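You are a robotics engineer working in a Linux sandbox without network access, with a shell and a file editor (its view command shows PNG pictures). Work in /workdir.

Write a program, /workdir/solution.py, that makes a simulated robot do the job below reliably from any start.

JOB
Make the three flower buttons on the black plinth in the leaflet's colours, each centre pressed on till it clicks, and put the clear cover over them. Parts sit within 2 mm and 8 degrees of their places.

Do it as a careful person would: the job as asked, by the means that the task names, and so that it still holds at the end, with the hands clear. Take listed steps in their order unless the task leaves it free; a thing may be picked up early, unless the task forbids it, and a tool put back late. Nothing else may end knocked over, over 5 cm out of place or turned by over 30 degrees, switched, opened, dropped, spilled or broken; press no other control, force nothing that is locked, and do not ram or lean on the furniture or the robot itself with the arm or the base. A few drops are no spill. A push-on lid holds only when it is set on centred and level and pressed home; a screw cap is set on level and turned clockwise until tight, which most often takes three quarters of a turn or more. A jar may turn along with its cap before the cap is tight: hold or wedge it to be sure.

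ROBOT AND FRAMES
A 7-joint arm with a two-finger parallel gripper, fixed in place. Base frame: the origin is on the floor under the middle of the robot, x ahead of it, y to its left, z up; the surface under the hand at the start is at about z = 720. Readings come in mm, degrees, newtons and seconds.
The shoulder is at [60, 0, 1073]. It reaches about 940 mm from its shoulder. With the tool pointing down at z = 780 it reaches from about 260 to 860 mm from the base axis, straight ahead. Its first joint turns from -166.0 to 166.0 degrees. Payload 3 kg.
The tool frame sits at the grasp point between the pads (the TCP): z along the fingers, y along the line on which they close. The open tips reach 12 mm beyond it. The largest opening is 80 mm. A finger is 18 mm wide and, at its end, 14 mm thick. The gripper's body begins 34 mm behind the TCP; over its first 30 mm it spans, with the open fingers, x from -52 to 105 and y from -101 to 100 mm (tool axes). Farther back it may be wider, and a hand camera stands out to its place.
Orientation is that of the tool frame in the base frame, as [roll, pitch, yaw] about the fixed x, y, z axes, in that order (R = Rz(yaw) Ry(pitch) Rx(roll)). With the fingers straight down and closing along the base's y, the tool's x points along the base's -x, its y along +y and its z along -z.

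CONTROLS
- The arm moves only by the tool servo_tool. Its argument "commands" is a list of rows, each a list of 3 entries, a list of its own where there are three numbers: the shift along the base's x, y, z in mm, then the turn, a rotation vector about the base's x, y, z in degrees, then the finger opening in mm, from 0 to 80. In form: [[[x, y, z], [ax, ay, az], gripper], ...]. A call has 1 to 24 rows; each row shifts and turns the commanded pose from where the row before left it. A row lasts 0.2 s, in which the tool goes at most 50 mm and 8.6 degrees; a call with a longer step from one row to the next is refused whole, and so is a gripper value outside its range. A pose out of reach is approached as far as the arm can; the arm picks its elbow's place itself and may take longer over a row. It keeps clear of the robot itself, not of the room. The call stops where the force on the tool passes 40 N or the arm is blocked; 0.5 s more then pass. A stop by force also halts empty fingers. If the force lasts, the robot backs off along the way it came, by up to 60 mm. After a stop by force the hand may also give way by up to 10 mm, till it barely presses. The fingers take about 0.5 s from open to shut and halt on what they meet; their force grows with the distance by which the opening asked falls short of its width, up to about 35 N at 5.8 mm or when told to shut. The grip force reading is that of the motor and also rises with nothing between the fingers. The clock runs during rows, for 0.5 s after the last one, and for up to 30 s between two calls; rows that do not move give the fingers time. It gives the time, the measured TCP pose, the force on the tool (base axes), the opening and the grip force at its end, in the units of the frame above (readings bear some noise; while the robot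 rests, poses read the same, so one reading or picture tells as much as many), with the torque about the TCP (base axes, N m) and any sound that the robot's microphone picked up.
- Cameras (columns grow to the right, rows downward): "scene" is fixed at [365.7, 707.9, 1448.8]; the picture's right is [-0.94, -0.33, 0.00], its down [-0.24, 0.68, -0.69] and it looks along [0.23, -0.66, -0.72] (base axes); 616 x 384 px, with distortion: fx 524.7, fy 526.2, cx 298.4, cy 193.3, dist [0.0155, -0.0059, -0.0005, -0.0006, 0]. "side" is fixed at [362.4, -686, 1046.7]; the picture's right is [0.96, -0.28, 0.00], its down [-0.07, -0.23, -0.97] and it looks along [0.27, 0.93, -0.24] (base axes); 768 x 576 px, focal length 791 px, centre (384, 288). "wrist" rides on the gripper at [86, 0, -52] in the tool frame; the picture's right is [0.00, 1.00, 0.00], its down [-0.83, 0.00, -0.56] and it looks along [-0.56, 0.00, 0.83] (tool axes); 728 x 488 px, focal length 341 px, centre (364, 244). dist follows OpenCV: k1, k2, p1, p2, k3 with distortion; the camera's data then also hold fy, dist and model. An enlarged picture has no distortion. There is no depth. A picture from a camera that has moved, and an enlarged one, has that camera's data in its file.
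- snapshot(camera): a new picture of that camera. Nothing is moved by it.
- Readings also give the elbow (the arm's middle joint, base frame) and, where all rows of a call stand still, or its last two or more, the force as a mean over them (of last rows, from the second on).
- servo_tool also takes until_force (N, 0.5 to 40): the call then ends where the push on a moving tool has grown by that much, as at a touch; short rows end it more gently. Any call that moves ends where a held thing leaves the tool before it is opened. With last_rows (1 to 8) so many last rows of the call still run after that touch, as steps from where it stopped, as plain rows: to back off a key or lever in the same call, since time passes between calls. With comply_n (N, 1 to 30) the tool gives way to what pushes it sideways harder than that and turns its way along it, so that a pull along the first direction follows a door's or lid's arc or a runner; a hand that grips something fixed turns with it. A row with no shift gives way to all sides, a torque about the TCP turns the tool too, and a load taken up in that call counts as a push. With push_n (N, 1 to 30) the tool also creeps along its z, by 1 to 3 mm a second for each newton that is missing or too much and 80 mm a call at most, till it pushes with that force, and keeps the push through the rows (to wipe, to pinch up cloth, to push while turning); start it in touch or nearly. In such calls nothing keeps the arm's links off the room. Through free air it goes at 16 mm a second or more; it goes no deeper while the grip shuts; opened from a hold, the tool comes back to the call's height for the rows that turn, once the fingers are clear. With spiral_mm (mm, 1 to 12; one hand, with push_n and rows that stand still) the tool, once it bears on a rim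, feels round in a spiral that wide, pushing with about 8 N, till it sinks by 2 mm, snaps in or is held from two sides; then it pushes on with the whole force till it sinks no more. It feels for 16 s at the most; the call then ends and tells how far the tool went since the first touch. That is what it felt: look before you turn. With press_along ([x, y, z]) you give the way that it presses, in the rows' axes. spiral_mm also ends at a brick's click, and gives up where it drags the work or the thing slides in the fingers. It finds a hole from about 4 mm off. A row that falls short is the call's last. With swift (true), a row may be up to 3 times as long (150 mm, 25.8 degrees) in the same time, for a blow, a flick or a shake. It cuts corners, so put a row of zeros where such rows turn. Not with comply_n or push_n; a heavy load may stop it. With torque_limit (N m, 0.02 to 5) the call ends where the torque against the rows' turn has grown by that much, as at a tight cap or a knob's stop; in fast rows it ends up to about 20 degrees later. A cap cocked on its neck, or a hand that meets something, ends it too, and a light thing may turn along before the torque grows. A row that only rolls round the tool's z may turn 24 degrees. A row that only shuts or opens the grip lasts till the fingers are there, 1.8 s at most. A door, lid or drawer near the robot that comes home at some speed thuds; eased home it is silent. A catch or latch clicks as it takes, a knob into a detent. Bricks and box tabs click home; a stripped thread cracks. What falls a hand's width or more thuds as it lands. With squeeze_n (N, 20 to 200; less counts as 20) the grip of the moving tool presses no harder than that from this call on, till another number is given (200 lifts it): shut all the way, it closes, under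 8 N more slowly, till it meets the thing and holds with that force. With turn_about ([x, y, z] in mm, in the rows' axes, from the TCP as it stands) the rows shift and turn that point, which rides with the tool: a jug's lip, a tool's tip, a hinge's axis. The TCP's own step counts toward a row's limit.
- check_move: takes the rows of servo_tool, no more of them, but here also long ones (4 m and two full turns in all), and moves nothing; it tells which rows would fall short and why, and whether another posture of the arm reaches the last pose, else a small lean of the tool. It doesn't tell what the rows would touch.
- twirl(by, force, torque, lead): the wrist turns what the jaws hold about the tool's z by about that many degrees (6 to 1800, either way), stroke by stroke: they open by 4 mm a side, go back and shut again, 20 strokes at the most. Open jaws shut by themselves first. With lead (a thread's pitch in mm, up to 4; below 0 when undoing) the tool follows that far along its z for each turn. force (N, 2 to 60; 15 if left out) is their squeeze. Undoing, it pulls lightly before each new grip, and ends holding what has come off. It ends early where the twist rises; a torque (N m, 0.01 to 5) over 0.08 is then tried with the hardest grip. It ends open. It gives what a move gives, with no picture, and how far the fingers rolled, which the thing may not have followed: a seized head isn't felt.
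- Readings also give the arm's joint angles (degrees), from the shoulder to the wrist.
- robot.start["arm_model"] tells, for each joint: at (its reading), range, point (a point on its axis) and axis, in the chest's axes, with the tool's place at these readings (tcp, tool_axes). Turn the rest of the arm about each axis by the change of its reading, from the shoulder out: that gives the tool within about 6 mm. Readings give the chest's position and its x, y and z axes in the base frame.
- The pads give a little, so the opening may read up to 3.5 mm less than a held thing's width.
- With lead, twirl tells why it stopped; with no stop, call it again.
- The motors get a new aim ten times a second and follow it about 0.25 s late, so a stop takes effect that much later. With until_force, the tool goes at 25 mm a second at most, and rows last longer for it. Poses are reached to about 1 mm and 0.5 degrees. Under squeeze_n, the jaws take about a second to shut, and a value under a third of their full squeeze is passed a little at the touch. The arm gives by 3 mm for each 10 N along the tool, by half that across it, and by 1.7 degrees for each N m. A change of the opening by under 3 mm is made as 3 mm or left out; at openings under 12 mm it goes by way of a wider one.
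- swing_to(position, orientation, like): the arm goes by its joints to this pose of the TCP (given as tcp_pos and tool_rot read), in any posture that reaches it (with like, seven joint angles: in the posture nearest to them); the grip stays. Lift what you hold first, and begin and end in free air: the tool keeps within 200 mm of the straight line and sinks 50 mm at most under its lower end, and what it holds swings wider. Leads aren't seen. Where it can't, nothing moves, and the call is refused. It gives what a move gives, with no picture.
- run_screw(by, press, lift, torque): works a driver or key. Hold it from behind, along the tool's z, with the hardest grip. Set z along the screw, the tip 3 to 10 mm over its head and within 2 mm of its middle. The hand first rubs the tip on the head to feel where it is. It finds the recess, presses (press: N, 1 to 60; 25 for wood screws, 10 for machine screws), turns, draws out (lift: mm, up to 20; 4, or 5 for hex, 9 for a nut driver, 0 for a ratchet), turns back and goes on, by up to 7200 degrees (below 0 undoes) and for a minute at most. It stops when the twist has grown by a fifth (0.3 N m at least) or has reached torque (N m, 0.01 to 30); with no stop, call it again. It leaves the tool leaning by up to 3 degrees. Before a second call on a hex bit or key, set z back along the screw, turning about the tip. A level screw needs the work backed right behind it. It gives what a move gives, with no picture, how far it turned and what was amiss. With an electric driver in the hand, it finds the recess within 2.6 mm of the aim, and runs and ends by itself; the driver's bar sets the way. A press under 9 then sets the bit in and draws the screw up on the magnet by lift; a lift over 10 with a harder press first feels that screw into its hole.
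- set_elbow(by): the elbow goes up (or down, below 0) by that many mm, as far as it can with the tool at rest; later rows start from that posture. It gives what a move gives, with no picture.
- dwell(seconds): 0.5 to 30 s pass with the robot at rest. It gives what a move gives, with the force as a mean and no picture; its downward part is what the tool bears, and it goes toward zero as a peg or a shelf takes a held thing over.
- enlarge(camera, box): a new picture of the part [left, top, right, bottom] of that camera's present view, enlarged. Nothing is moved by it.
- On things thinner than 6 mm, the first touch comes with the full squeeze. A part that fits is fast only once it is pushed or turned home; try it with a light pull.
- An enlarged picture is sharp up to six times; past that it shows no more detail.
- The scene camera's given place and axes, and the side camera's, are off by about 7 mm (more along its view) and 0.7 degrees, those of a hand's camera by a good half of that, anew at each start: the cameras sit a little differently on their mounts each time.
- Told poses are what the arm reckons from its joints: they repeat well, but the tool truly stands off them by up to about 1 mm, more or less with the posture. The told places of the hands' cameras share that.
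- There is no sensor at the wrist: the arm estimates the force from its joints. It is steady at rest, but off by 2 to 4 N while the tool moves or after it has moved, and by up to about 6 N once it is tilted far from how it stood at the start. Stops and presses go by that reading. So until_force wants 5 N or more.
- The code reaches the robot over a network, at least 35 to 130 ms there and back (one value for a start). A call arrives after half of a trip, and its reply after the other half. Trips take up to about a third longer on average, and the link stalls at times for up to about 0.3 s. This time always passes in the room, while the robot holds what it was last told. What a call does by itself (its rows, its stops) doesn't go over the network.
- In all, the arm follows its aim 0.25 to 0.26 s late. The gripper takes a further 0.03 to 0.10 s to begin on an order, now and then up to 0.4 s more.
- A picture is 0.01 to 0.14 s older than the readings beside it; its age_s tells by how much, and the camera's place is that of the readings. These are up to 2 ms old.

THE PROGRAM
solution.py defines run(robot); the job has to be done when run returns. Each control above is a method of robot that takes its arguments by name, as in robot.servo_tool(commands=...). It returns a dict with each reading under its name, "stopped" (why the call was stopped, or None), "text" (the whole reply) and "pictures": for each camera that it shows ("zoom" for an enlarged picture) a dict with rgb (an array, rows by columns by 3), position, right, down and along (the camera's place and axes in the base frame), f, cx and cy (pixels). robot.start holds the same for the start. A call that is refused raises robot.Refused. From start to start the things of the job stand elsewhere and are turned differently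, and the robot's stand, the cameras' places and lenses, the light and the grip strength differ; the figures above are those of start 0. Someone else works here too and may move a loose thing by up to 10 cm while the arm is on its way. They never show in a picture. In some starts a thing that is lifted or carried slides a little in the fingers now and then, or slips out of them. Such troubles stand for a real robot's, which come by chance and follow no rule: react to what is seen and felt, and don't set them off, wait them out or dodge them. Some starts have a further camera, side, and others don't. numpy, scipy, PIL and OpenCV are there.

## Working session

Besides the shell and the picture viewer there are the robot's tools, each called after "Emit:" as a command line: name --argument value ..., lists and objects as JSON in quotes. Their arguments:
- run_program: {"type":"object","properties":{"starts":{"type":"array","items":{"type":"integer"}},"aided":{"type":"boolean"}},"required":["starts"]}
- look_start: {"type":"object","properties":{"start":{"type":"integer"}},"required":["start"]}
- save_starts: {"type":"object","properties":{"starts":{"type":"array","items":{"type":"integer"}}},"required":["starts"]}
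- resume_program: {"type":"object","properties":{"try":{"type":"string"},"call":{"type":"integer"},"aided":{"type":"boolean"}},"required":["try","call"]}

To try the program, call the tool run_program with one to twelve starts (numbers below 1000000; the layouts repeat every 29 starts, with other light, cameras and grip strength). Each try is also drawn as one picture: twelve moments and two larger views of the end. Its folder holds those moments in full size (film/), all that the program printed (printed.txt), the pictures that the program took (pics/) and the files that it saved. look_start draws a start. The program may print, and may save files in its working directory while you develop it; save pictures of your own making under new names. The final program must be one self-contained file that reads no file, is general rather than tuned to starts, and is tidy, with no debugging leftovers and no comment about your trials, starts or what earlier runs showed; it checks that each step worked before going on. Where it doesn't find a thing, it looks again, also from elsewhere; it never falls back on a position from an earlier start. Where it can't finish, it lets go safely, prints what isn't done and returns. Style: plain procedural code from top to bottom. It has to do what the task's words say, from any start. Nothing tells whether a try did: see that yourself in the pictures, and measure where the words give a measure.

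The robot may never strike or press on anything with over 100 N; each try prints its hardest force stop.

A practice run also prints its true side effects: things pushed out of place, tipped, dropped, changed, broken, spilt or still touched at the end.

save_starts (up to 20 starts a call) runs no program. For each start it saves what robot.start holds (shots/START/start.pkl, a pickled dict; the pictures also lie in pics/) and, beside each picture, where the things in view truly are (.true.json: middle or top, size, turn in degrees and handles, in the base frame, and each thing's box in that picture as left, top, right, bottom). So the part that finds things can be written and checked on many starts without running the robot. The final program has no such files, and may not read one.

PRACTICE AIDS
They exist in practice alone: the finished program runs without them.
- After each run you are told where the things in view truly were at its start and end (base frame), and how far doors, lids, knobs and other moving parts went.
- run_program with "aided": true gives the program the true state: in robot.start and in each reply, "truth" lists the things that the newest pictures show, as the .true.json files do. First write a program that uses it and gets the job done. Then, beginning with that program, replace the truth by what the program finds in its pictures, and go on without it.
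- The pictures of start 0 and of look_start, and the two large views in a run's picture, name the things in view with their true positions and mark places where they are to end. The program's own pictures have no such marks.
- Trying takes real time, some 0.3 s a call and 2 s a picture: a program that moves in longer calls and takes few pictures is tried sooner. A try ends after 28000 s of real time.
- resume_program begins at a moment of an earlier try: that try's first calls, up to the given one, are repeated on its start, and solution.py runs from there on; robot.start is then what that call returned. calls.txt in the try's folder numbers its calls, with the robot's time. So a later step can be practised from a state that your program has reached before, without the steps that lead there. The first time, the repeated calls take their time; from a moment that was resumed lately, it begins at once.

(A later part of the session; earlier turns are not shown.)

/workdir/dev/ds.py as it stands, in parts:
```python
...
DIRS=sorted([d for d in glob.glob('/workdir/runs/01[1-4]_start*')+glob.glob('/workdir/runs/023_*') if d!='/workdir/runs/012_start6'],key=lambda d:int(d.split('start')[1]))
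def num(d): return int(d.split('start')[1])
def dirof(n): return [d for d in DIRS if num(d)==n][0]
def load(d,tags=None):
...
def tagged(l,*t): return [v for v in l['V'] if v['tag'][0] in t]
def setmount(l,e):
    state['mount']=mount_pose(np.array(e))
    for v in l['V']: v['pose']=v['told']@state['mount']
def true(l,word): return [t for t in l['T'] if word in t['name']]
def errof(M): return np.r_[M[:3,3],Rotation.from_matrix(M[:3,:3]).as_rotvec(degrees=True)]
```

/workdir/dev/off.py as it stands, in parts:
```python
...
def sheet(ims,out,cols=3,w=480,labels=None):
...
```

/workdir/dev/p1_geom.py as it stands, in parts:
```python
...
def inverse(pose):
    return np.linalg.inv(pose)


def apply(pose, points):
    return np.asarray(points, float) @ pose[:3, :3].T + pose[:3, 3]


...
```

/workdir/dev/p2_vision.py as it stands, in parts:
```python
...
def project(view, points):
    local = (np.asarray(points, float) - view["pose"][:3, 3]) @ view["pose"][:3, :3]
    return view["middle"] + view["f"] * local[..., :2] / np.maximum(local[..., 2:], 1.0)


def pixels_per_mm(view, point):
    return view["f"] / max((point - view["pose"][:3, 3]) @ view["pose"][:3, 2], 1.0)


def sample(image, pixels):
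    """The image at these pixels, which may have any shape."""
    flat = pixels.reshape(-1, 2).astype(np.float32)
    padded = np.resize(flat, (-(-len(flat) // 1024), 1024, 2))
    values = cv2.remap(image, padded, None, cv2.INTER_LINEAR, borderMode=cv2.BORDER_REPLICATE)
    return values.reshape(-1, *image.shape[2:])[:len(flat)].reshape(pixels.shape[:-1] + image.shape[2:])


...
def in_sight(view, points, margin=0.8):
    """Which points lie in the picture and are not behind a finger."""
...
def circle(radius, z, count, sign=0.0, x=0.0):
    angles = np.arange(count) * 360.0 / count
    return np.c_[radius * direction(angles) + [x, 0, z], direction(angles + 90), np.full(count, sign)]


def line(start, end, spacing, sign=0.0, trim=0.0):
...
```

```bash
cd /workdir/dev; for f in aided.py debug.py gather.py ds.py off.py cal2.py tile.py; do echo "#### $f"; cat $f; done; ls ../runs | tr '\n' ' '
```

```text
#### aided.py
def clutter_cost(tool, opening): return 0.0
def note_clutter(thing): pass
def survey():
    robot = state["robot"]
    scene = robot.start["pictures"]["scene"]
    aim = scene["position"] + scene["along"] * (TABLE - scene["position"][2]) / scene["along"][2]
    b = bearing(aim)
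    truth = list(robot.start["truth"])
    for turned, radius, z in ((-22, 470, 990), (0, 470, 990), (24, 470, 990), (20, 690, 960), (0, 690, 960), (-20, 690, 960)):
        travel(tool_pose(radius * direction(b + turned) + [0, 0, z], b + turned), 80.0)
        out = robot.snapshot(camera="wrist"); hand_view(out["pictures"]["wrist"]); truth += out["truth"]
    seen = set()
    for t in truth:
        key = (t["name"], tuple(t["centre"]))
        if key in seen: continue
        seen.add(key); x, y, z = t["centre"]; n = t["name"].split()
        P = lambda z: shift(x, y, z) @ turn(z=t["yaw"])
        if "plinth" in n: state["plinth"] = {"kind": "plinth", "pose": P(747.0)}; state["things"].append(state["plinth"])
        elif "back" in n: state["things"].append({"kind": "back", "colour": None, "pose": P(729.0)})
        elif "centre" in n: state["things"].append({"kind": "centre", "colour": None, "pose": P(720.0)})
        elif "cover" in n: state["things"].append({"kind": "cover", "colour": None, "pose": P(754.0)})
        elif "petal" in n: state["things"].append({"kind": n[0], "colour": n[1], "pose": P(742.5)})
        elif n == ["leaflet"]:
            print(t)
            if "leaflet" not in state or np.linalg.norm(aim[:2] - [x, y]) < np.linalg.norm(aim[:2] - state["leaflet"][:2, 3]):
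                state["leaflet"] = P(z) @ turn(x=65.0) @ shift(z=3.0)
    print([t["kind"] for t in state["things"]], state.get("leaflet"))
def next_thing(kind, colour):
    used = [t for s in state["stacks"] for t in s]
    return min((t for t in state["things"] if t["kind"] == kind and t["colour"] == colour and not any(t is u for u in used)), key=lambda t: np.hypot(*t["pose"][:2, 3]))


#### debug.py


# ======== development logging
import time as _time
np.set_printoptions(precision=2, suppress=True, linewidth=200)
_log = {"calls": 0, "ims": [], "t": 0}
def _show(p): return '%s yaw %.1f tilt %.1f' % (p[:3, 3], bearing(p[:3, 0]), tilt_of(p))
def _say(*a):
    with open("log.txt", "a") as f: print('[%d %.0fs]' % (_log["calls"], _log["t"]), *a, file=f)
class _Spy:
    def __init__(s, r): s._r = r; s.start = r.start; s.Refused = r.Refused
    def __getattr__(s, n):
        def f(**k):
            out = getattr(s._r, n)(**k); _log["calls"] += 1; _log["t"] = out.get("t", _log["t"])
            if out.get("truth"): _log.setdefault("truths", []).append(out["truth"])
            if n == "servo_tool":
                lines = [l for l in out["text"].split("\n") if l.split(":")[0] not in ("t","tcp_pos","tool_rot","ft_force","moment","opening","finger_force","joint angles","elbow","chest position","chest axes") and not l.startswith("joints allow")]
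                _say('   servo', len(k["commands"]), {a: b for a, b in k.items() if a != "commands"} or '', 'g%.0f' % k["commands"][-1][2], out["tcp_pos"], out["tool_rot"], 'F', out["ft_force"], 'o', out["opening"], *lines)
            if n in ("swing_to", "check_move"): _say('   ' + n, out.get("tcp_pos"), out.get("joint angles"), out["text"][:100] if n == "check_move" else out["stopped"])
            return out
        return f
def _wrap(name, after):
    inner = globals()[name]
    def f(*a, **k):
        out = inner(*a, **k); after(out, *a, **k); return out
    globals()[name] = f
def _agreed(out, views, kind, pose):
    import sys
    who = sys._getframe(2).f_code.co_name
    if who in ("<genexpr>", "<listcomp>", "best_fit") or not views: return
    _say('agree', who, kind, '%.2f' % out, _show(pose), '| tool', _show(inverse(state["tool"]) @ pose), 'pic', views[-1].get("n"))
    im = views[-1]["rgb"].copy()
    for u in visible_outline(views[-1], kind, pose)[1]: cv2.circle(im, tuple(np.round(u * 16).astype(int).tolist()), 26, (0, 255, 0), -1, cv2.LINE_AA, 4)
    im = cv2.resize(im, (364, 244), interpolation=cv2.INTER_AREA)
    cv2.putText(im, '%d %s %s %.2f' % (_log["calls"], who, kind, out), (3, 14), 0, 0.45, (255, 255, 0), 1)
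    cv2.imwrite('fit_%04d_%d_%s_%s.jpg' % (_log["calls"], len(_log["ims"]), who, kind), im[:, :, ::-1]); _log["ims"].append(0)
def _viewed(out, picture):
    out["n"] = _log["calls"]
    _log.setdefault("views", {})[_log["calls"]] = {k: out[k] for k in ("told", "pose", "f", "middle", "tool", "opening")}
_wrap("agreement", _agreed)
_wrap("hand_view", _viewed)
_wrap("solve_mount", lambda out, v, p, h: _say('mount', out[0], _show(out[1]), 'spread %.2f' % out[2]))
_wrap("plan_grasp", lambda out, t: _say('plan', t["kind"], _show(t["pose"]), out, out and 'gap %.1f reach %.1f' % (clearance(grasp_pose(t, *out[:2]), GRIPS[t["kind"]][1], [t]), spare_reach(grasp_pose(t, *out[:2])))))
_wrap("pick", lambda out, t: _say('PICK', t["kind"], t.get("colour"), None if out is None else _show(out)))
_wrap("place", lambda out, t, h, s: _say('PLACE', t["kind"], t.get("colour"), s, out, 'in plinth', _show(inverse(state["plinth"]["pose"]) @ t["pose"])))
_run = run
def run(robot):
    import pickle
    try: _run(_Spy(robot))
    finally:
        pickle.dump({"views": _log.get("views"), "truths": _log.get("truths"), "mount": state.get("mount"), "leaflet": state.get("leaflet"),
                     "things": [{k: v for k, v in t.items() if k in ("kind", "colour", "pose")} for t in state["things"]]}, open("log.pkl", "wb"))
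#### gather.py

# ======== dataset gathering
def rays_through(view, pixels):
    return unit(np.c_[(pixels - view["middle"]) / view["f"], np.ones(len(pixels))] @ view["pose"][:3, :3].T)

def surface_points(views, miss):
    sift = cv2.SIFT_create(contrastThreshold=0.012)
    for view in views:
        if "features" not in view:
            view["features"] = sift.detectAndCompute(cv2.cvtColor(view["rgb"], cv2.COLOR_RGB2GRAY), None)
    points = []
    for index, a in enumerate(views):
        for b in views[:index]:
            pairs = [m for m, n in cv2.BFMatcher().knnMatch(a["features"][1], b["features"][1], k=2) if m.distance < 0.8 * n.distance]
            ra = rays_through(a, np.reshape([a["features"][0][m.queryIdx].pt for m in pairs], (-1, 2)))
            rb = rays_through(b, np.reshape([b["features"][0][m.trainIdx].pt for m in pairs], (-1, 2)))
            normal, base = np.cross(ra, rb), b["pose"][:3, 3] - a["pose"][:3, 3]
            square = (normal ** 2).sum(1) + 1e-9
            ta, tb = (np.cross(base, rb) * normal).sum(1) / square, (np.cross(base, ra) * normal).sum(1) / square
            good = (abs(unit(normal) @ base) < miss) & (ta > 150) & (tb > 150) & (square > 0.02)
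            points.append((a["pose"][:3, 3] + ta[:, None] * ra)[good])
    return np.vstack(points)

def leaflet_from(points):
    points = points[(points[:, 2] > TABLE + 30) & (points[:, 2] < TABLE + 280)]
    best = None
    for yaw in np.arange(-180, 180, 1.0):
        n = direction(yaw) * np.cos(np.radians(30)) + [0, 0, 0.5]
        d = np.sort(points @ n)
        k = np.searchsorted(d, d + 8) - np.arange(len(d))
        if best is None or k.max() > best[0]: best = (k.max(), yaw, n, d[np.argmax(k)] + 4)
    _, yaw, n, d = best
    near = points[abs(points @ n - d) < 4]
    return shift(*near.mean(0)) @ turn(z=yaw + 90) @ turn(x=60.0)

def run_data(robot):
    wrist = robot.start["pictures"]["wrist"]
    state.clear()
    state.update(robot=robot, clicks=0, grip=80.0, mount=np.eye(4), stacks=[[], [], []], things=[])
    note(robot.start)
    state["camera"] = inverse(state["tool"]) @ told_pose(wrist)
    state["lens"] = {"f": wrist["f"], "middle": np.array([wrist["cx"], wrist["cy"]]), "size": wrist["rgb"].shape[1::-1]}
    scene = robot.start["pictures"]["scene"]
    aim = scene["position"] + scene["along"] * (TABLE - scene["position"][2]) / scene["along"][2]
    b = bearing(aim)
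    truth = list(robot.start["truth"]); views = []
    def tag(vs, *label):
        for v in vs: _log["views"][v["n"]]["tag"] = label
    unwind(tool_pose(470 * direction(b - 22) + [0, 0, 990], b - 22))
    for turned, radius, z in ((-22, 470, 990), (0, 470, 990), (24, 470, 990), (20, 690, 960), (0, 690, 960), (-20, 690, 960)):
        travel(tool_pose(radius * direction(b + turned) + [0, 0, z], b + turned), 80.0)
        out = robot.snapshot(camera="wrist"); views.append(hand_view(out["pictures"]["wrist"])); truth += out["truth"]; tag(views[-1:], "survey")
        W, H = state["lens"]["size"]
        for x in (0, W // 2):
            for y in (0, H // 2):
                tag([hand_view(robot.enlarge(camera="wrist", box=[x, y, x + W // 2, y + H // 2])["pictures"]["zoom"])], "tile")
    seen = set()
    for t in truth[::-1]:
        key = (t["name"], tuple(np.round(np.array(t["centre"]) / 1.0)))
        if key in seen: continue
        seen.add(key); x, y, z = t["centre"]; n = t["name"].split()
        P = lambda z: shift(x, y, z) @ turn(z=t["yaw"])
        if "plinth" in n: state["plinth"] = {"kind": "plinth", "pose": P(747.0)}; state["things"].append(state["plinth"])
        elif "back" in n: state["things"].append({"kind": "back", "colour": None, "pose": P(729.0)})
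        elif "centre" in n: state["things"].append({"kind": "centre", "colour": None, "pose": P(720.0)})
        elif "cover" in n: state["things"].append({"kind": "cover", "colour": None, "pose": P(754.0)})
        elif "petal" in n: state["things"].append({"kind": n[0], "colour": n[1], "pose": P(742.5)})
    state["leaflet"] = leaflet_from(surface_points(views, 6.0))
    calibrate()
    for v in views: v["pose"] = v["told"] @ state["mount"]
    state["leaflet"] = leaflet_from(surface_points(views, 2.0))
    for t in state["things"]:
        if t["kind"] in ("back", "centre", "cover") or t.get("colour") == "white":
            p = t["pose"][:3, 3]
            travel(viewpoint(p, 130.0 if t["kind"] == "cover" else 85.0, 50.0), 80.0)
            tag(look_at(t["kind"], t["pose"], 14.0), "inspect", t["kind"], p)
            if t["kind"] in ("centre", "cover"):
                travel(viewpoint(p, 110.0 if t["kind"] == "cover" else 60.0, 0.0, bearing(p) + 80.0), 80.0)
                tag(look_at(t["kind"], t["pose"], 14.0), "side", t["kind"], p)
    travel(shift(z=100.0) @ state["tool"], 80.0)
_run = run_data
#### ds.py
exec(open('/workdir/dev/off.py').read())
DIRS=sorted([d for d in glob.glob('/workdir/runs/01[1-4]_start*')+glob.glob('/workdir/runs/023_*') if d!='/workdir/runs/012_start6'],key=lambda d:int(d.split('start')[1]))
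def num(d): return int(d.split('start')[1])
def dirof(n): return [d for d in DIRS if num(d)==n][0]
def load(d,tags=None):
    l=pickle.load(open(d+'/log.pkl','rb'))
    files=[f for f in sorted(glob.glob(d+'/pics/*.png'),key=lambda f:int(os.path.basename(f).split('_')[0])) if not os.path.basename(f).startswith('000')]
    keys=sorted(l['views']); assert len(keys)==len(files),(d,len(keys),len(files))
    V=[]
    for k,f in zip(keys,files):
        v=dict(l['views'][k]); v['n']=k; v['file']=f; v.setdefault('tag',('cal',))
        if tags and v['tag'][0] not in tags: continue
        v['rgb']=cv2.imread(f)[:,:,::-1].copy(); v['pose']=v['told'].copy(); V.append(v)
    l['V']=V
    T={}
    for tr in [json.load(open(f))['things'] for f in glob.glob('/workdir/shots/%d/pics/*.true.json'%num(d))]+l['truths'][:30]:
        for t in tr:
            if not any(k[0]==t['name'] and np.hypot(k[1]-t['centre'][0],k[2]-t['centre'][1])<5 for k in T): T[(t['name'],*t['centre'][:2])]=t
    l['T']=list(T.values())
    c=json.load(open(d+'/pics/000_scene.json')); p,a=np.array(c['position']),np.array(c['along']); l['aim']=p+a*(720-p[2])/a[2]
    if os.path.exists('/workdir/dev/mounts.pkl'): l['best']=pickle.load(open('/workdir/dev/mounts.pkl','rb')).get(num(d))
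    return l
def tagged(l,*t): return [v for v in l['V'] if v['tag'][0] in t]
def setmount(l,e):
    state['mount']=mount_pose(np.array(e))
    for v in l['V']: v['pose']=v['told']@state['mount']
def true(l,word): return [t for t in l['T'] if word in t['name']]
def errof(M): return np.r_[M[:3,3],Rotation.from_matrix(M[:3,:3]).as_rotvec(degrees=True)]
#### off.py
# offline helpers: load the program's functions and saved pictures
import sys, json, glob, os, pickle, time, cv2, numpy as np
for _f in sorted(glob.glob('/workdir/dev/p[0-9]_*.py')): exec(compile(open(_f).read(),_f,'exec'))
np.set_printoptions(precision=2,suppress=True,linewidth=170)
NOM=np.eye(4); NOM[:3,:3]=Rotation.from_matrix(np.array([[0,1,0],[-.827,0,-.562],[-.562,0,.827]]).T).as_matrix(); NOM[:3,3]=[86.5,0,-52.5]
state.update(mount=np.eye(4),stacks=[[],[],[]])
def loadv(f,opening=80):
    d=json.load(open(f[:-4]+'.json')); d['rgb']=cv2.imread(f)[:,:,::-1].copy()
    state['tool']=told_pose(d)@inverse(NOM); state['opening']=opening
    v=hand_view(d); v['file']=f; return v
def draw(view,kind,pose,im=None,col=(0,255,0)):
    im=view['rgb'].copy() if im is None else im
    for u in visible_outline(view,kind,pose)[1]: cv2.circle(im,tuple(np.round(u*16).astype(int).tolist()),20,col,-1,cv2.LINE_AA,4)
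    return im
def sheet(ims,out,cols=3,w=480,labels=None):
    t=[]
    for i,im in enumerate(ims):
        im=cv2.resize(im,(w,int(w*im.shape[0]/im.shape[1])),interpolation=cv2.INTER_AREA)
        if labels: cv2.putText(im,str(labels[i]),(3,14),0,0.45,(255,255,0),1)
        t.append(im)
    h=max(i.shape[0] for i in t); t=[np.vstack([i,np.zeros((h-i.shape[0],w,3),np.uint8)]) for i in t]
    while len(t)%cols: t.append(np.zeros_like(t[0]))
    cv2.imwrite(out,np.vstack([np.hstack(t[i:i+cols]) for i in range(0,len(t),cols)])[:,:,::-1])
def show(p): return '%s yaw %.1f tilt %.1f'%(p[:3,3],bearing(p[:3,0]),tilt_of(p))
#### cal2.py
exec(open('/workdir/dev/ds.py').read())
def matches(views):
    sift=cv2.SIFT_create(contrastThreshold=0.012,enable_precise_upscale=True)
    F=[sift.detectAndCompute(cv2.cvtColor(v['rgb'],cv2.COLOR_RGB2GRAY),None) for v in views]
    out=[]
    for i,a in enumerate(views):
        for j,b in enumerate(views[:i]):
            m=[x for x,y in cv2.BFMatcher().knnMatch(F[i][1],F[j][1],k=2) if x.distance<0.8*y.distance]
            for x in m: out.append((i,j,*((np.array(F[i][0][x.queryIdx].pt)-a['middle'])/a['f']),1,*((np.array(F[j][0][x.trainIdx].pt)-b['middle'])/b['f']),1))
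    return np.array(out)
def tri(views,M,e):
    P=np.array([v['told']@mount_pose(e) for v in views]); A,B=P[M[:,0].astype(int)],P[M[:,1].astype(int)]
    ra=unit(np.einsum('nij,nj->ni',A[:,:3,:3],M[:,2:5])); rb=unit(np.einsum('nij,nj->ni',B[:,:3,:3],M[:,5:8]))
    n=np.cross(ra,rb); base=B[:,:3,3]-A[:,:3,3]; sq=(n*n).sum(1)+1e-9
    ta=(np.cross(base,rb)*n).sum(1)/sq; tb=(np.cross(base,ra)*n).sum(1)/sq
    return A[:,:3,3]+ta[:,None]*ra,(unit(n)*base).sum(1),np.minimum(ta,tb),sq
if __name__=='__main__':
  for d in DIRS:
    l=load(d,('survey',)); V=l['V']; t0=time.time(); M=matches(V)
    p,miss,t,sq=tri(V,M,np.zeros(6)); ok=(abs(miss)<12)&(t>150)&(t<800)&(sq>0.02); M=M[ok]
    s=least_squares(lambda e:np.r_[tri(V,M,e)[1],0.5*e[:3]/4,0.5*e[3:]/0.5],np.zeros(6),loss='cauchy',f_scale=0.7)
    print(num(d),len(M),s.x,'med %.2f'%np.median(abs(s.fun)),'| old',errof(l['mount']),'%.1fs'%(time.time()-t0))
#### tile.py
import sys, cv2, numpy as np
# usage: tile.py out cols width files...
out,cols,w=sys.argv[1],int(sys.argv[2]),int(sys.argv[3]); ims=[]
for f in sys.argv[4:]:
    rot=f.endswith('@'); f=f.rstrip('@')
    im=cv2.imread(f)
    if rot: im=im[::-1,::-1].copy()
    im=cv2.resize(im,(w,int(w*im.shape[0]/im.shape[1])),interpolation=cv2.INTER_AREA)
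    cv2.putText(im,f.split('/')[-1][:22],(3,14),0,0.45,(0,255,255),1); ims.append(im)
h=max(i.shape[0] for i in ims)
ims=[np.vstack([i,np.zeros((h-i.shape[0],w,3),np.uint8)]) for i in ims]
while len(ims)%cols: ims.append(np.zeros_like(ims[0]))
cv2.imwrite(out,np.vstack([np.hstack(ims[i:i+cols]) for i in range(0,len(ims),cols)]))
003_start0 004_start0 005_start3 006_start3 007_start0 008_start0 009_start0 010_start14 010_start8 011_start14 011_start8 012_start0 012_start1 012_start2 012_start3 012_start4 012_start5 012_start6 012_start7 012_start9 013_start10 013_start11 013_start12 013_start13 013_start15 013_start16 013_start17 013_start18 013_start19 014_start20 014_start21 014_start22 014_start23 014_start24 014_start25 014_start26 014_start27 014_start28 015_start6 017_start6 018_start6 019_start6 020_start6 021_start6 022_start325 023_start325 023_start6 
```

View /workdir/start0/pics/000_scene.png

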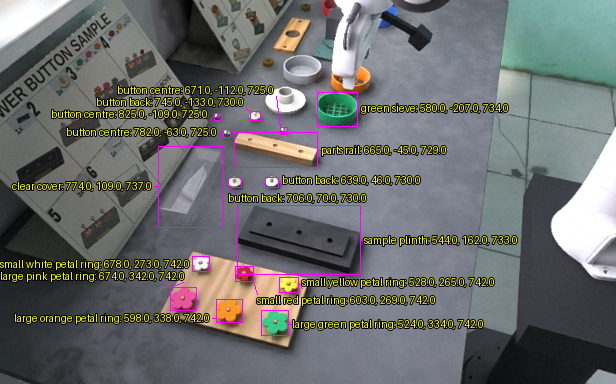

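```bash
cd /workdir/dev; cat > s1.py <<'E'
exec(open('/workdir/dev/ds.py').read())
l=load(dirof(int(sys.argv[1])),('survey',))
sheet([v['rgb'] for v in l['V']],'m.png',3,600)
E
python3 s1.py 2
```

```text
(no output)
```

View /workdir/dev/m.png

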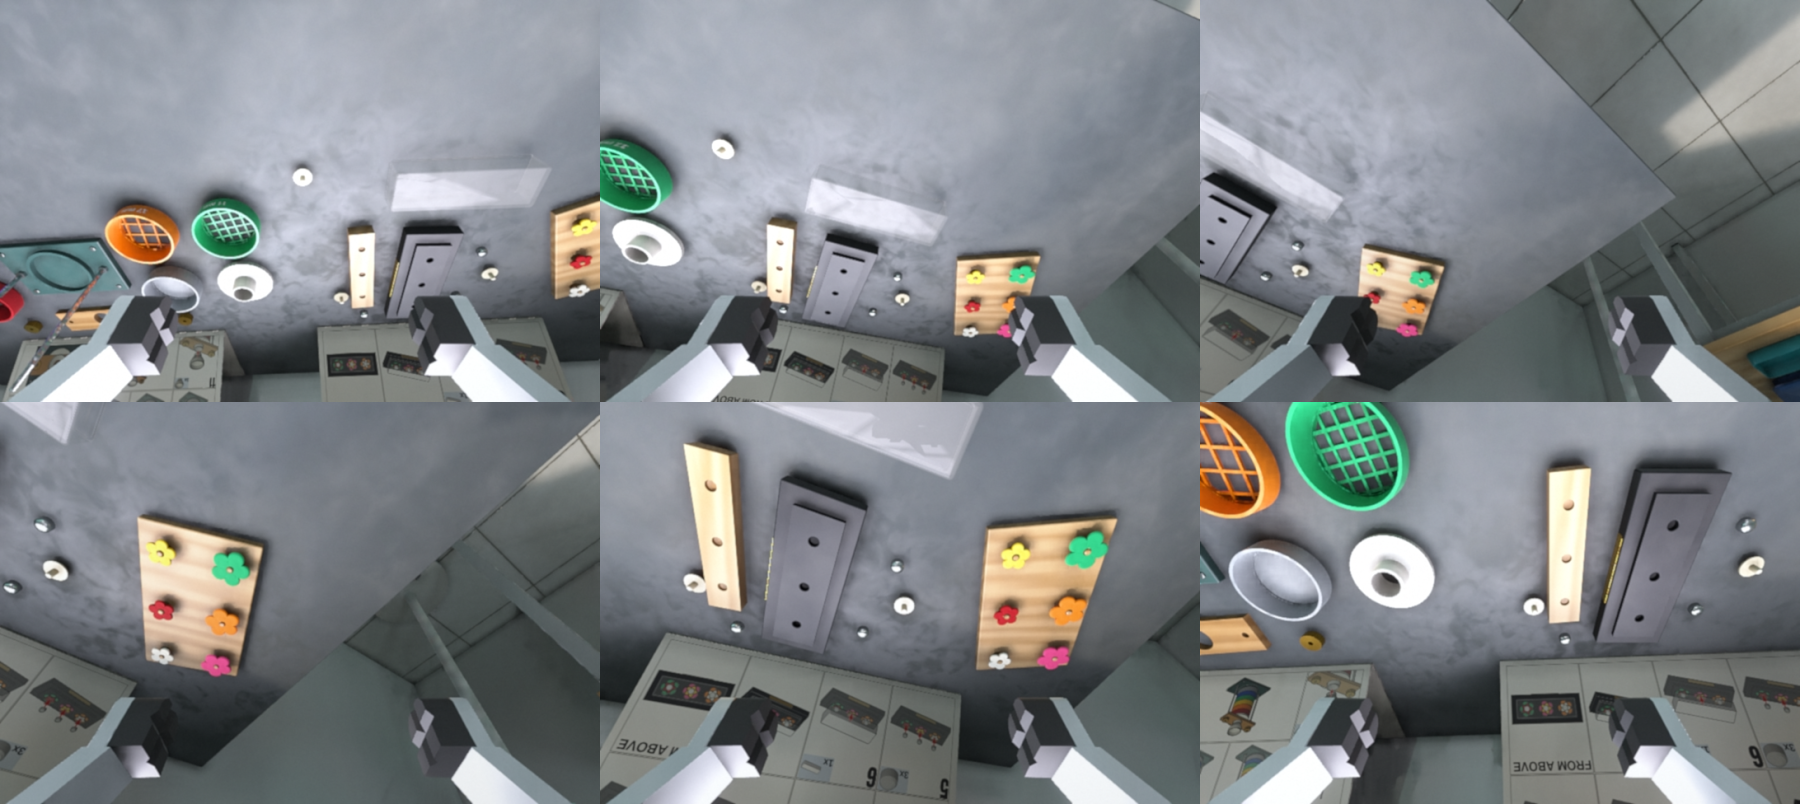

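```bash
cd /workdir/dev; cat > lf2.py <<'E'
exec(open('/workdir/dev/ds.py').read())
ims=[];labs=[]
for d in DIRS:
    l=load(d,('tile','survey')); L=l['leaflet']
    rail=true(l,'rail')
    # foot point of the leaflet's plane opposite the rail
    r=np.array(rail[0]['centre'],float) if rail else None
    loc=apply(inverse(L),r)
    s0=(720-L[2,3])/L[2,1]
    u=np.arange(-150,120,1.0)+loc[0]; v=np.arange(130,0,-1.0)+s0
    U,Vv=np.meshgrid(u,v); P=apply(L,np.c_[U.ravel(),Vv.ravel(),np.zeros(U.size)])
    c=apply(L,[loc[0],s0+50,0])
    best=max(tagged(l,'survey')[3:],key=lambda w:in_sight(w,P[::37]).mean())
    im=sample(best['rgb'],project(best,P).reshape(*U.shape,2)).astype(np.float32)
    im=np.clip(im*170/np.percentile(im,80),0,255).astype(np.uint8)
    ims.append(im);labs.append(num(d))
sheet(ims,'m.png',6,300,labs)
E
python3 lf2.py
```

```text
(no output)
```

View /workdir/dev/m.png

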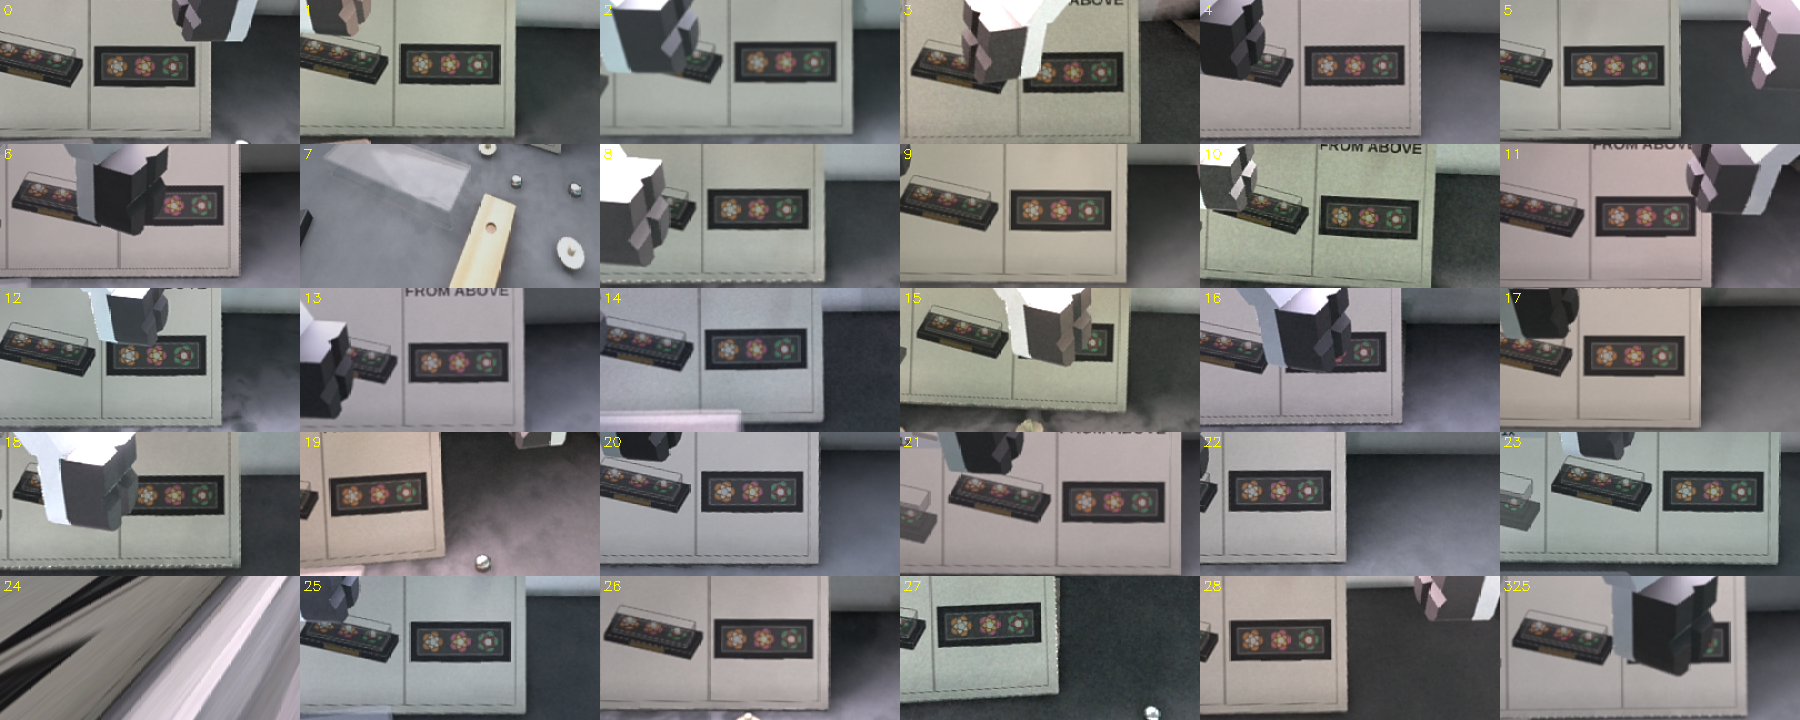

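```bash
cd /workdir/dev; cat > h1.py <<'E'
exec(open('/workdir/dev/ds.py').read())
ims=[];labs=[]
for n in (0,1,2,4,9,12):
    l=load(dirof(n),('cal',)); setmount(l,errof(l['mount']))
    P=[t for t in l['things'] if t['kind']=='plinth'][0]['pose']
    for v in l['V']:
        u=project(v,P[:3,3]); s=pixels_per_mm(v,P[:3,3]); r=9*s
        M=np.array([[150/r,0,150-u[0]*150/r],[0,150/r,150-u[1]*150/r]])
        im=cv2.warpAffine(v['rgb'],M,(300,300),flags=cv2.INTER_CUBIC).astype(np.float32)
        im=np.clip(im*170/np.percentile(im,80),0,255).astype(np.uint8)
        for q in project(v,apply(P,circle(5.6,0,24)[:,:3])): cv2.circle(im,tuple(np.round((M@np.r_[q,1])*16).astype(int).tolist()),16,(0,255,0),-1,cv2.LINE_AA,4)
        e=v['pose'][:3,3]-P[:3,3]
        ims.append(im);labs.append('%d %.1fpx/mm %.0fdeg'%(n,s,np.degrees(np.arctan2(np.hypot(*e[:2]),e[2]))))
sheet(ims,'m.png',6,220,labs)
import glob
print({tuple(np.round(pickle.load(open(f,'rb'))['chest position'] if 'chest position' in pickle.load(open(f,'rb')) else [0])) for f in glob.glob('/workdir/shots/*/start.pkl')[:49]})
print(list(pickle.load(open('/workdir/shots/0/start.pkl','rb')).keys()))
E
python3 h1.py
```

```text
{(np.float64(-0.0), np.float64(0.0), np.float64(1073.0))}
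['stopped', 'text', 't', 'tcp_pos', 'tool_rot', 'ft_force', 'moment', 'opening', 'finger_force', 'joint angles', 'elbow', 'chest position', 'chest axes', 'pictures', 'arm_model']
```

View /workdir/dev/m.png

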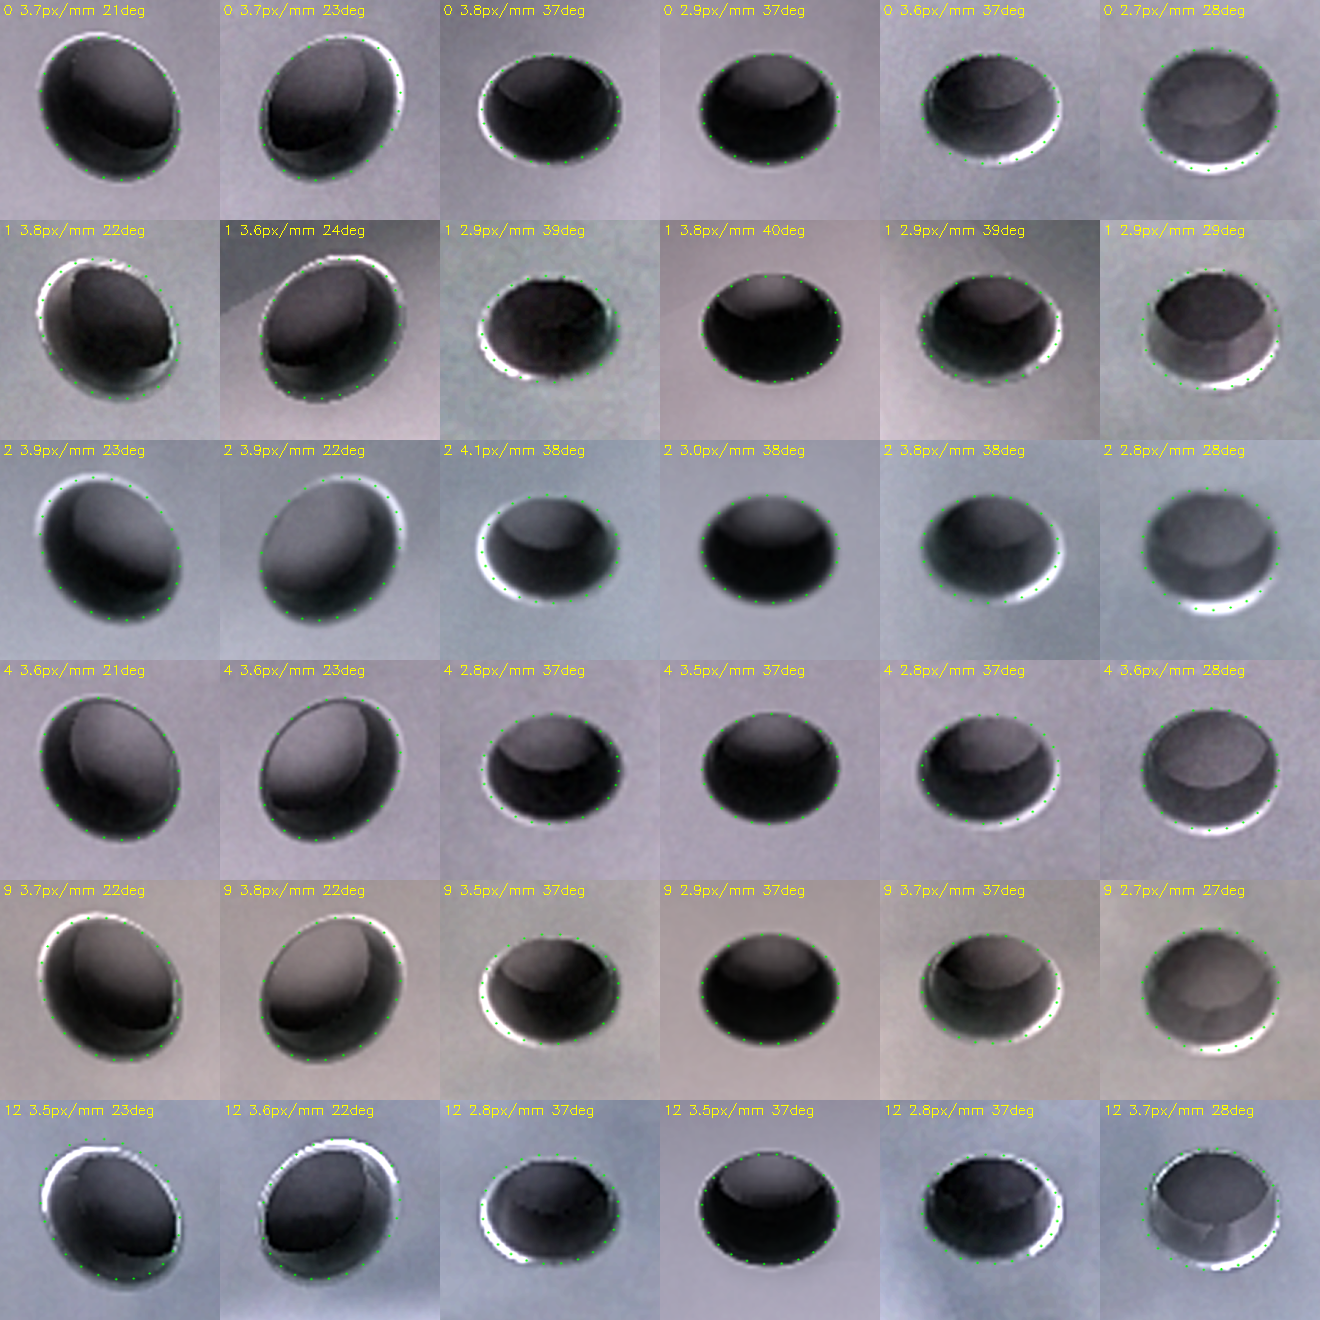

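```bash
cd /workdir/dev; cat > f1.py <<'E'
exec(open('/workdir/dev/ds.py').read())
ims=[];labs=[]
for n in (0,1,2,4,9,12,17,20):
    l=load(dirof(n),('tile',))
    for k in (0,4):
        v=l['V'][k*4+1]
        im=v['rgb'][120:420,150:560]
        ims.append(im);labs.append('%d o%.1f f%.1f'%(n,v['opening'],v['f']))
sheet(ims,'m.png',4,410,labs)
E
python3 f1.py
```

```text
(no output)
```

View /workdir/dev/m.png

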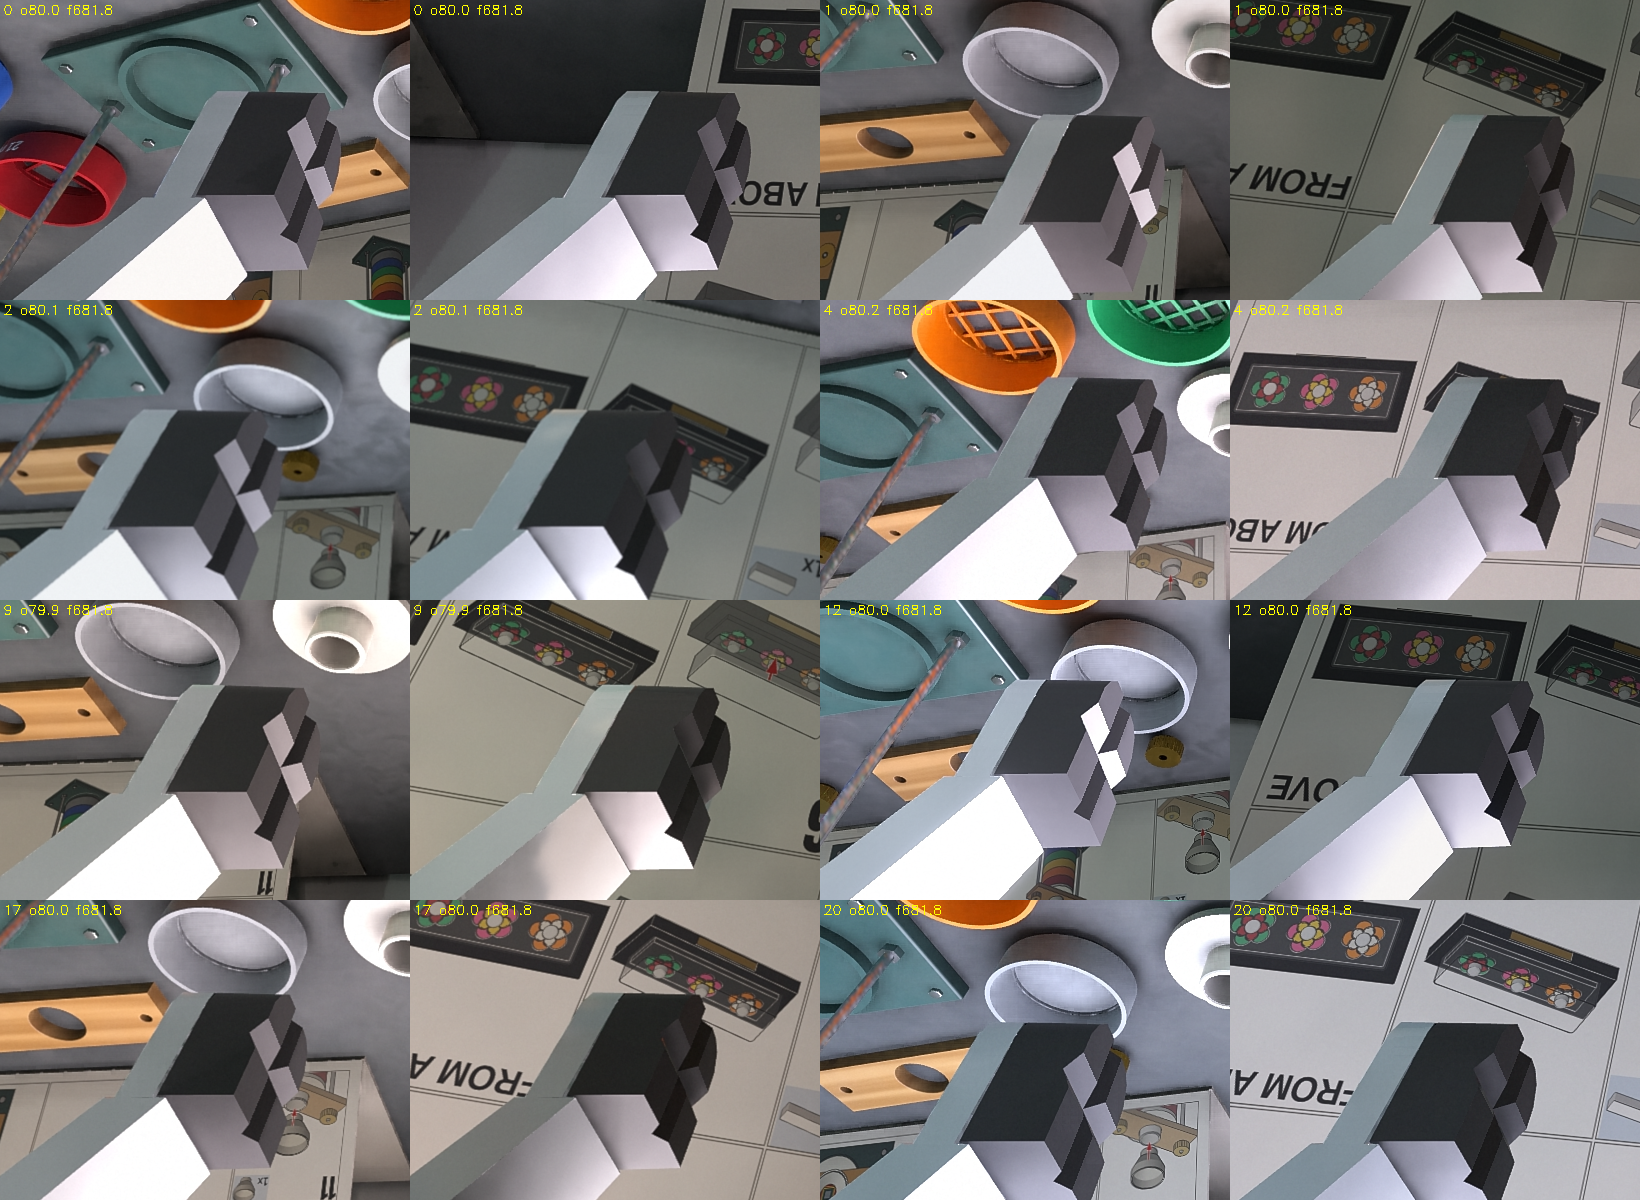

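```bash
cd /workdir/dev; python3 - <<'E'
import glob,json
print({(tuple(sorted(json.load(open(f)).keys())),round(json.load(open(f))['f'],1)) for f in glob.glob('/workdir/shots/*/pics/*wrist.json')})
E
cat > f2.py <<'E'
exec(open('/workdir/dev/ds.py').read())
# mean finger picture in a canonical camera, from starts whose plinth calibration was sound
good=[0,1,2,4,5,9,11,12,16,17,18,20,21,22,23,25,26,28]
Y,Z=np.meshgrid(np.arange(30,75,0.05),np.arange(20,-35,-0.05))
acc=0
for n in good:
    l=load(dirof(n),('tile',)); setmount(l,errof(l['mount']))
    for side,k in ((-1,1),(1,3)):
        for i in range(6):
            v=l['V'][4*i+k]
            P=apply(v['tool'],np.c_[np.full(Y.size,9.0),side*Y.ravel(),Z.ravel()])
            acc=acc+sample(v['rgb'],project(v,P).reshape(*Y.shape,2)).astype(np.float32)
im=np.clip((acc/len(good)/12/255)**0.7*300,0,255).astype(np.uint8)
for y in range(30,75,5): cv2.line(im,(int((y-30)*20),0),(int((y-30)*20),1100),(255,255,0),1); cv2.putText(im,str(y),(int((y-30)*20)+2,14),0,.5,(255,255,0))
for z in range(20,-35,-5): cv2.line(im,(0,int((20-z)*20)),(900,int((20-z)*20)),(255,255,0),1); cv2.putText(im,str(z),(2,int((20-z)*20)-2),0,.5,(255,255,0))
cv2.imwrite('m.png',im[:,:,::-1])
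E
python3 f2.py
```

```text
{(('age_s', 'along', 'cx', 'cy', 'down', 'f', 'position', 'right'), 340.9)}
```

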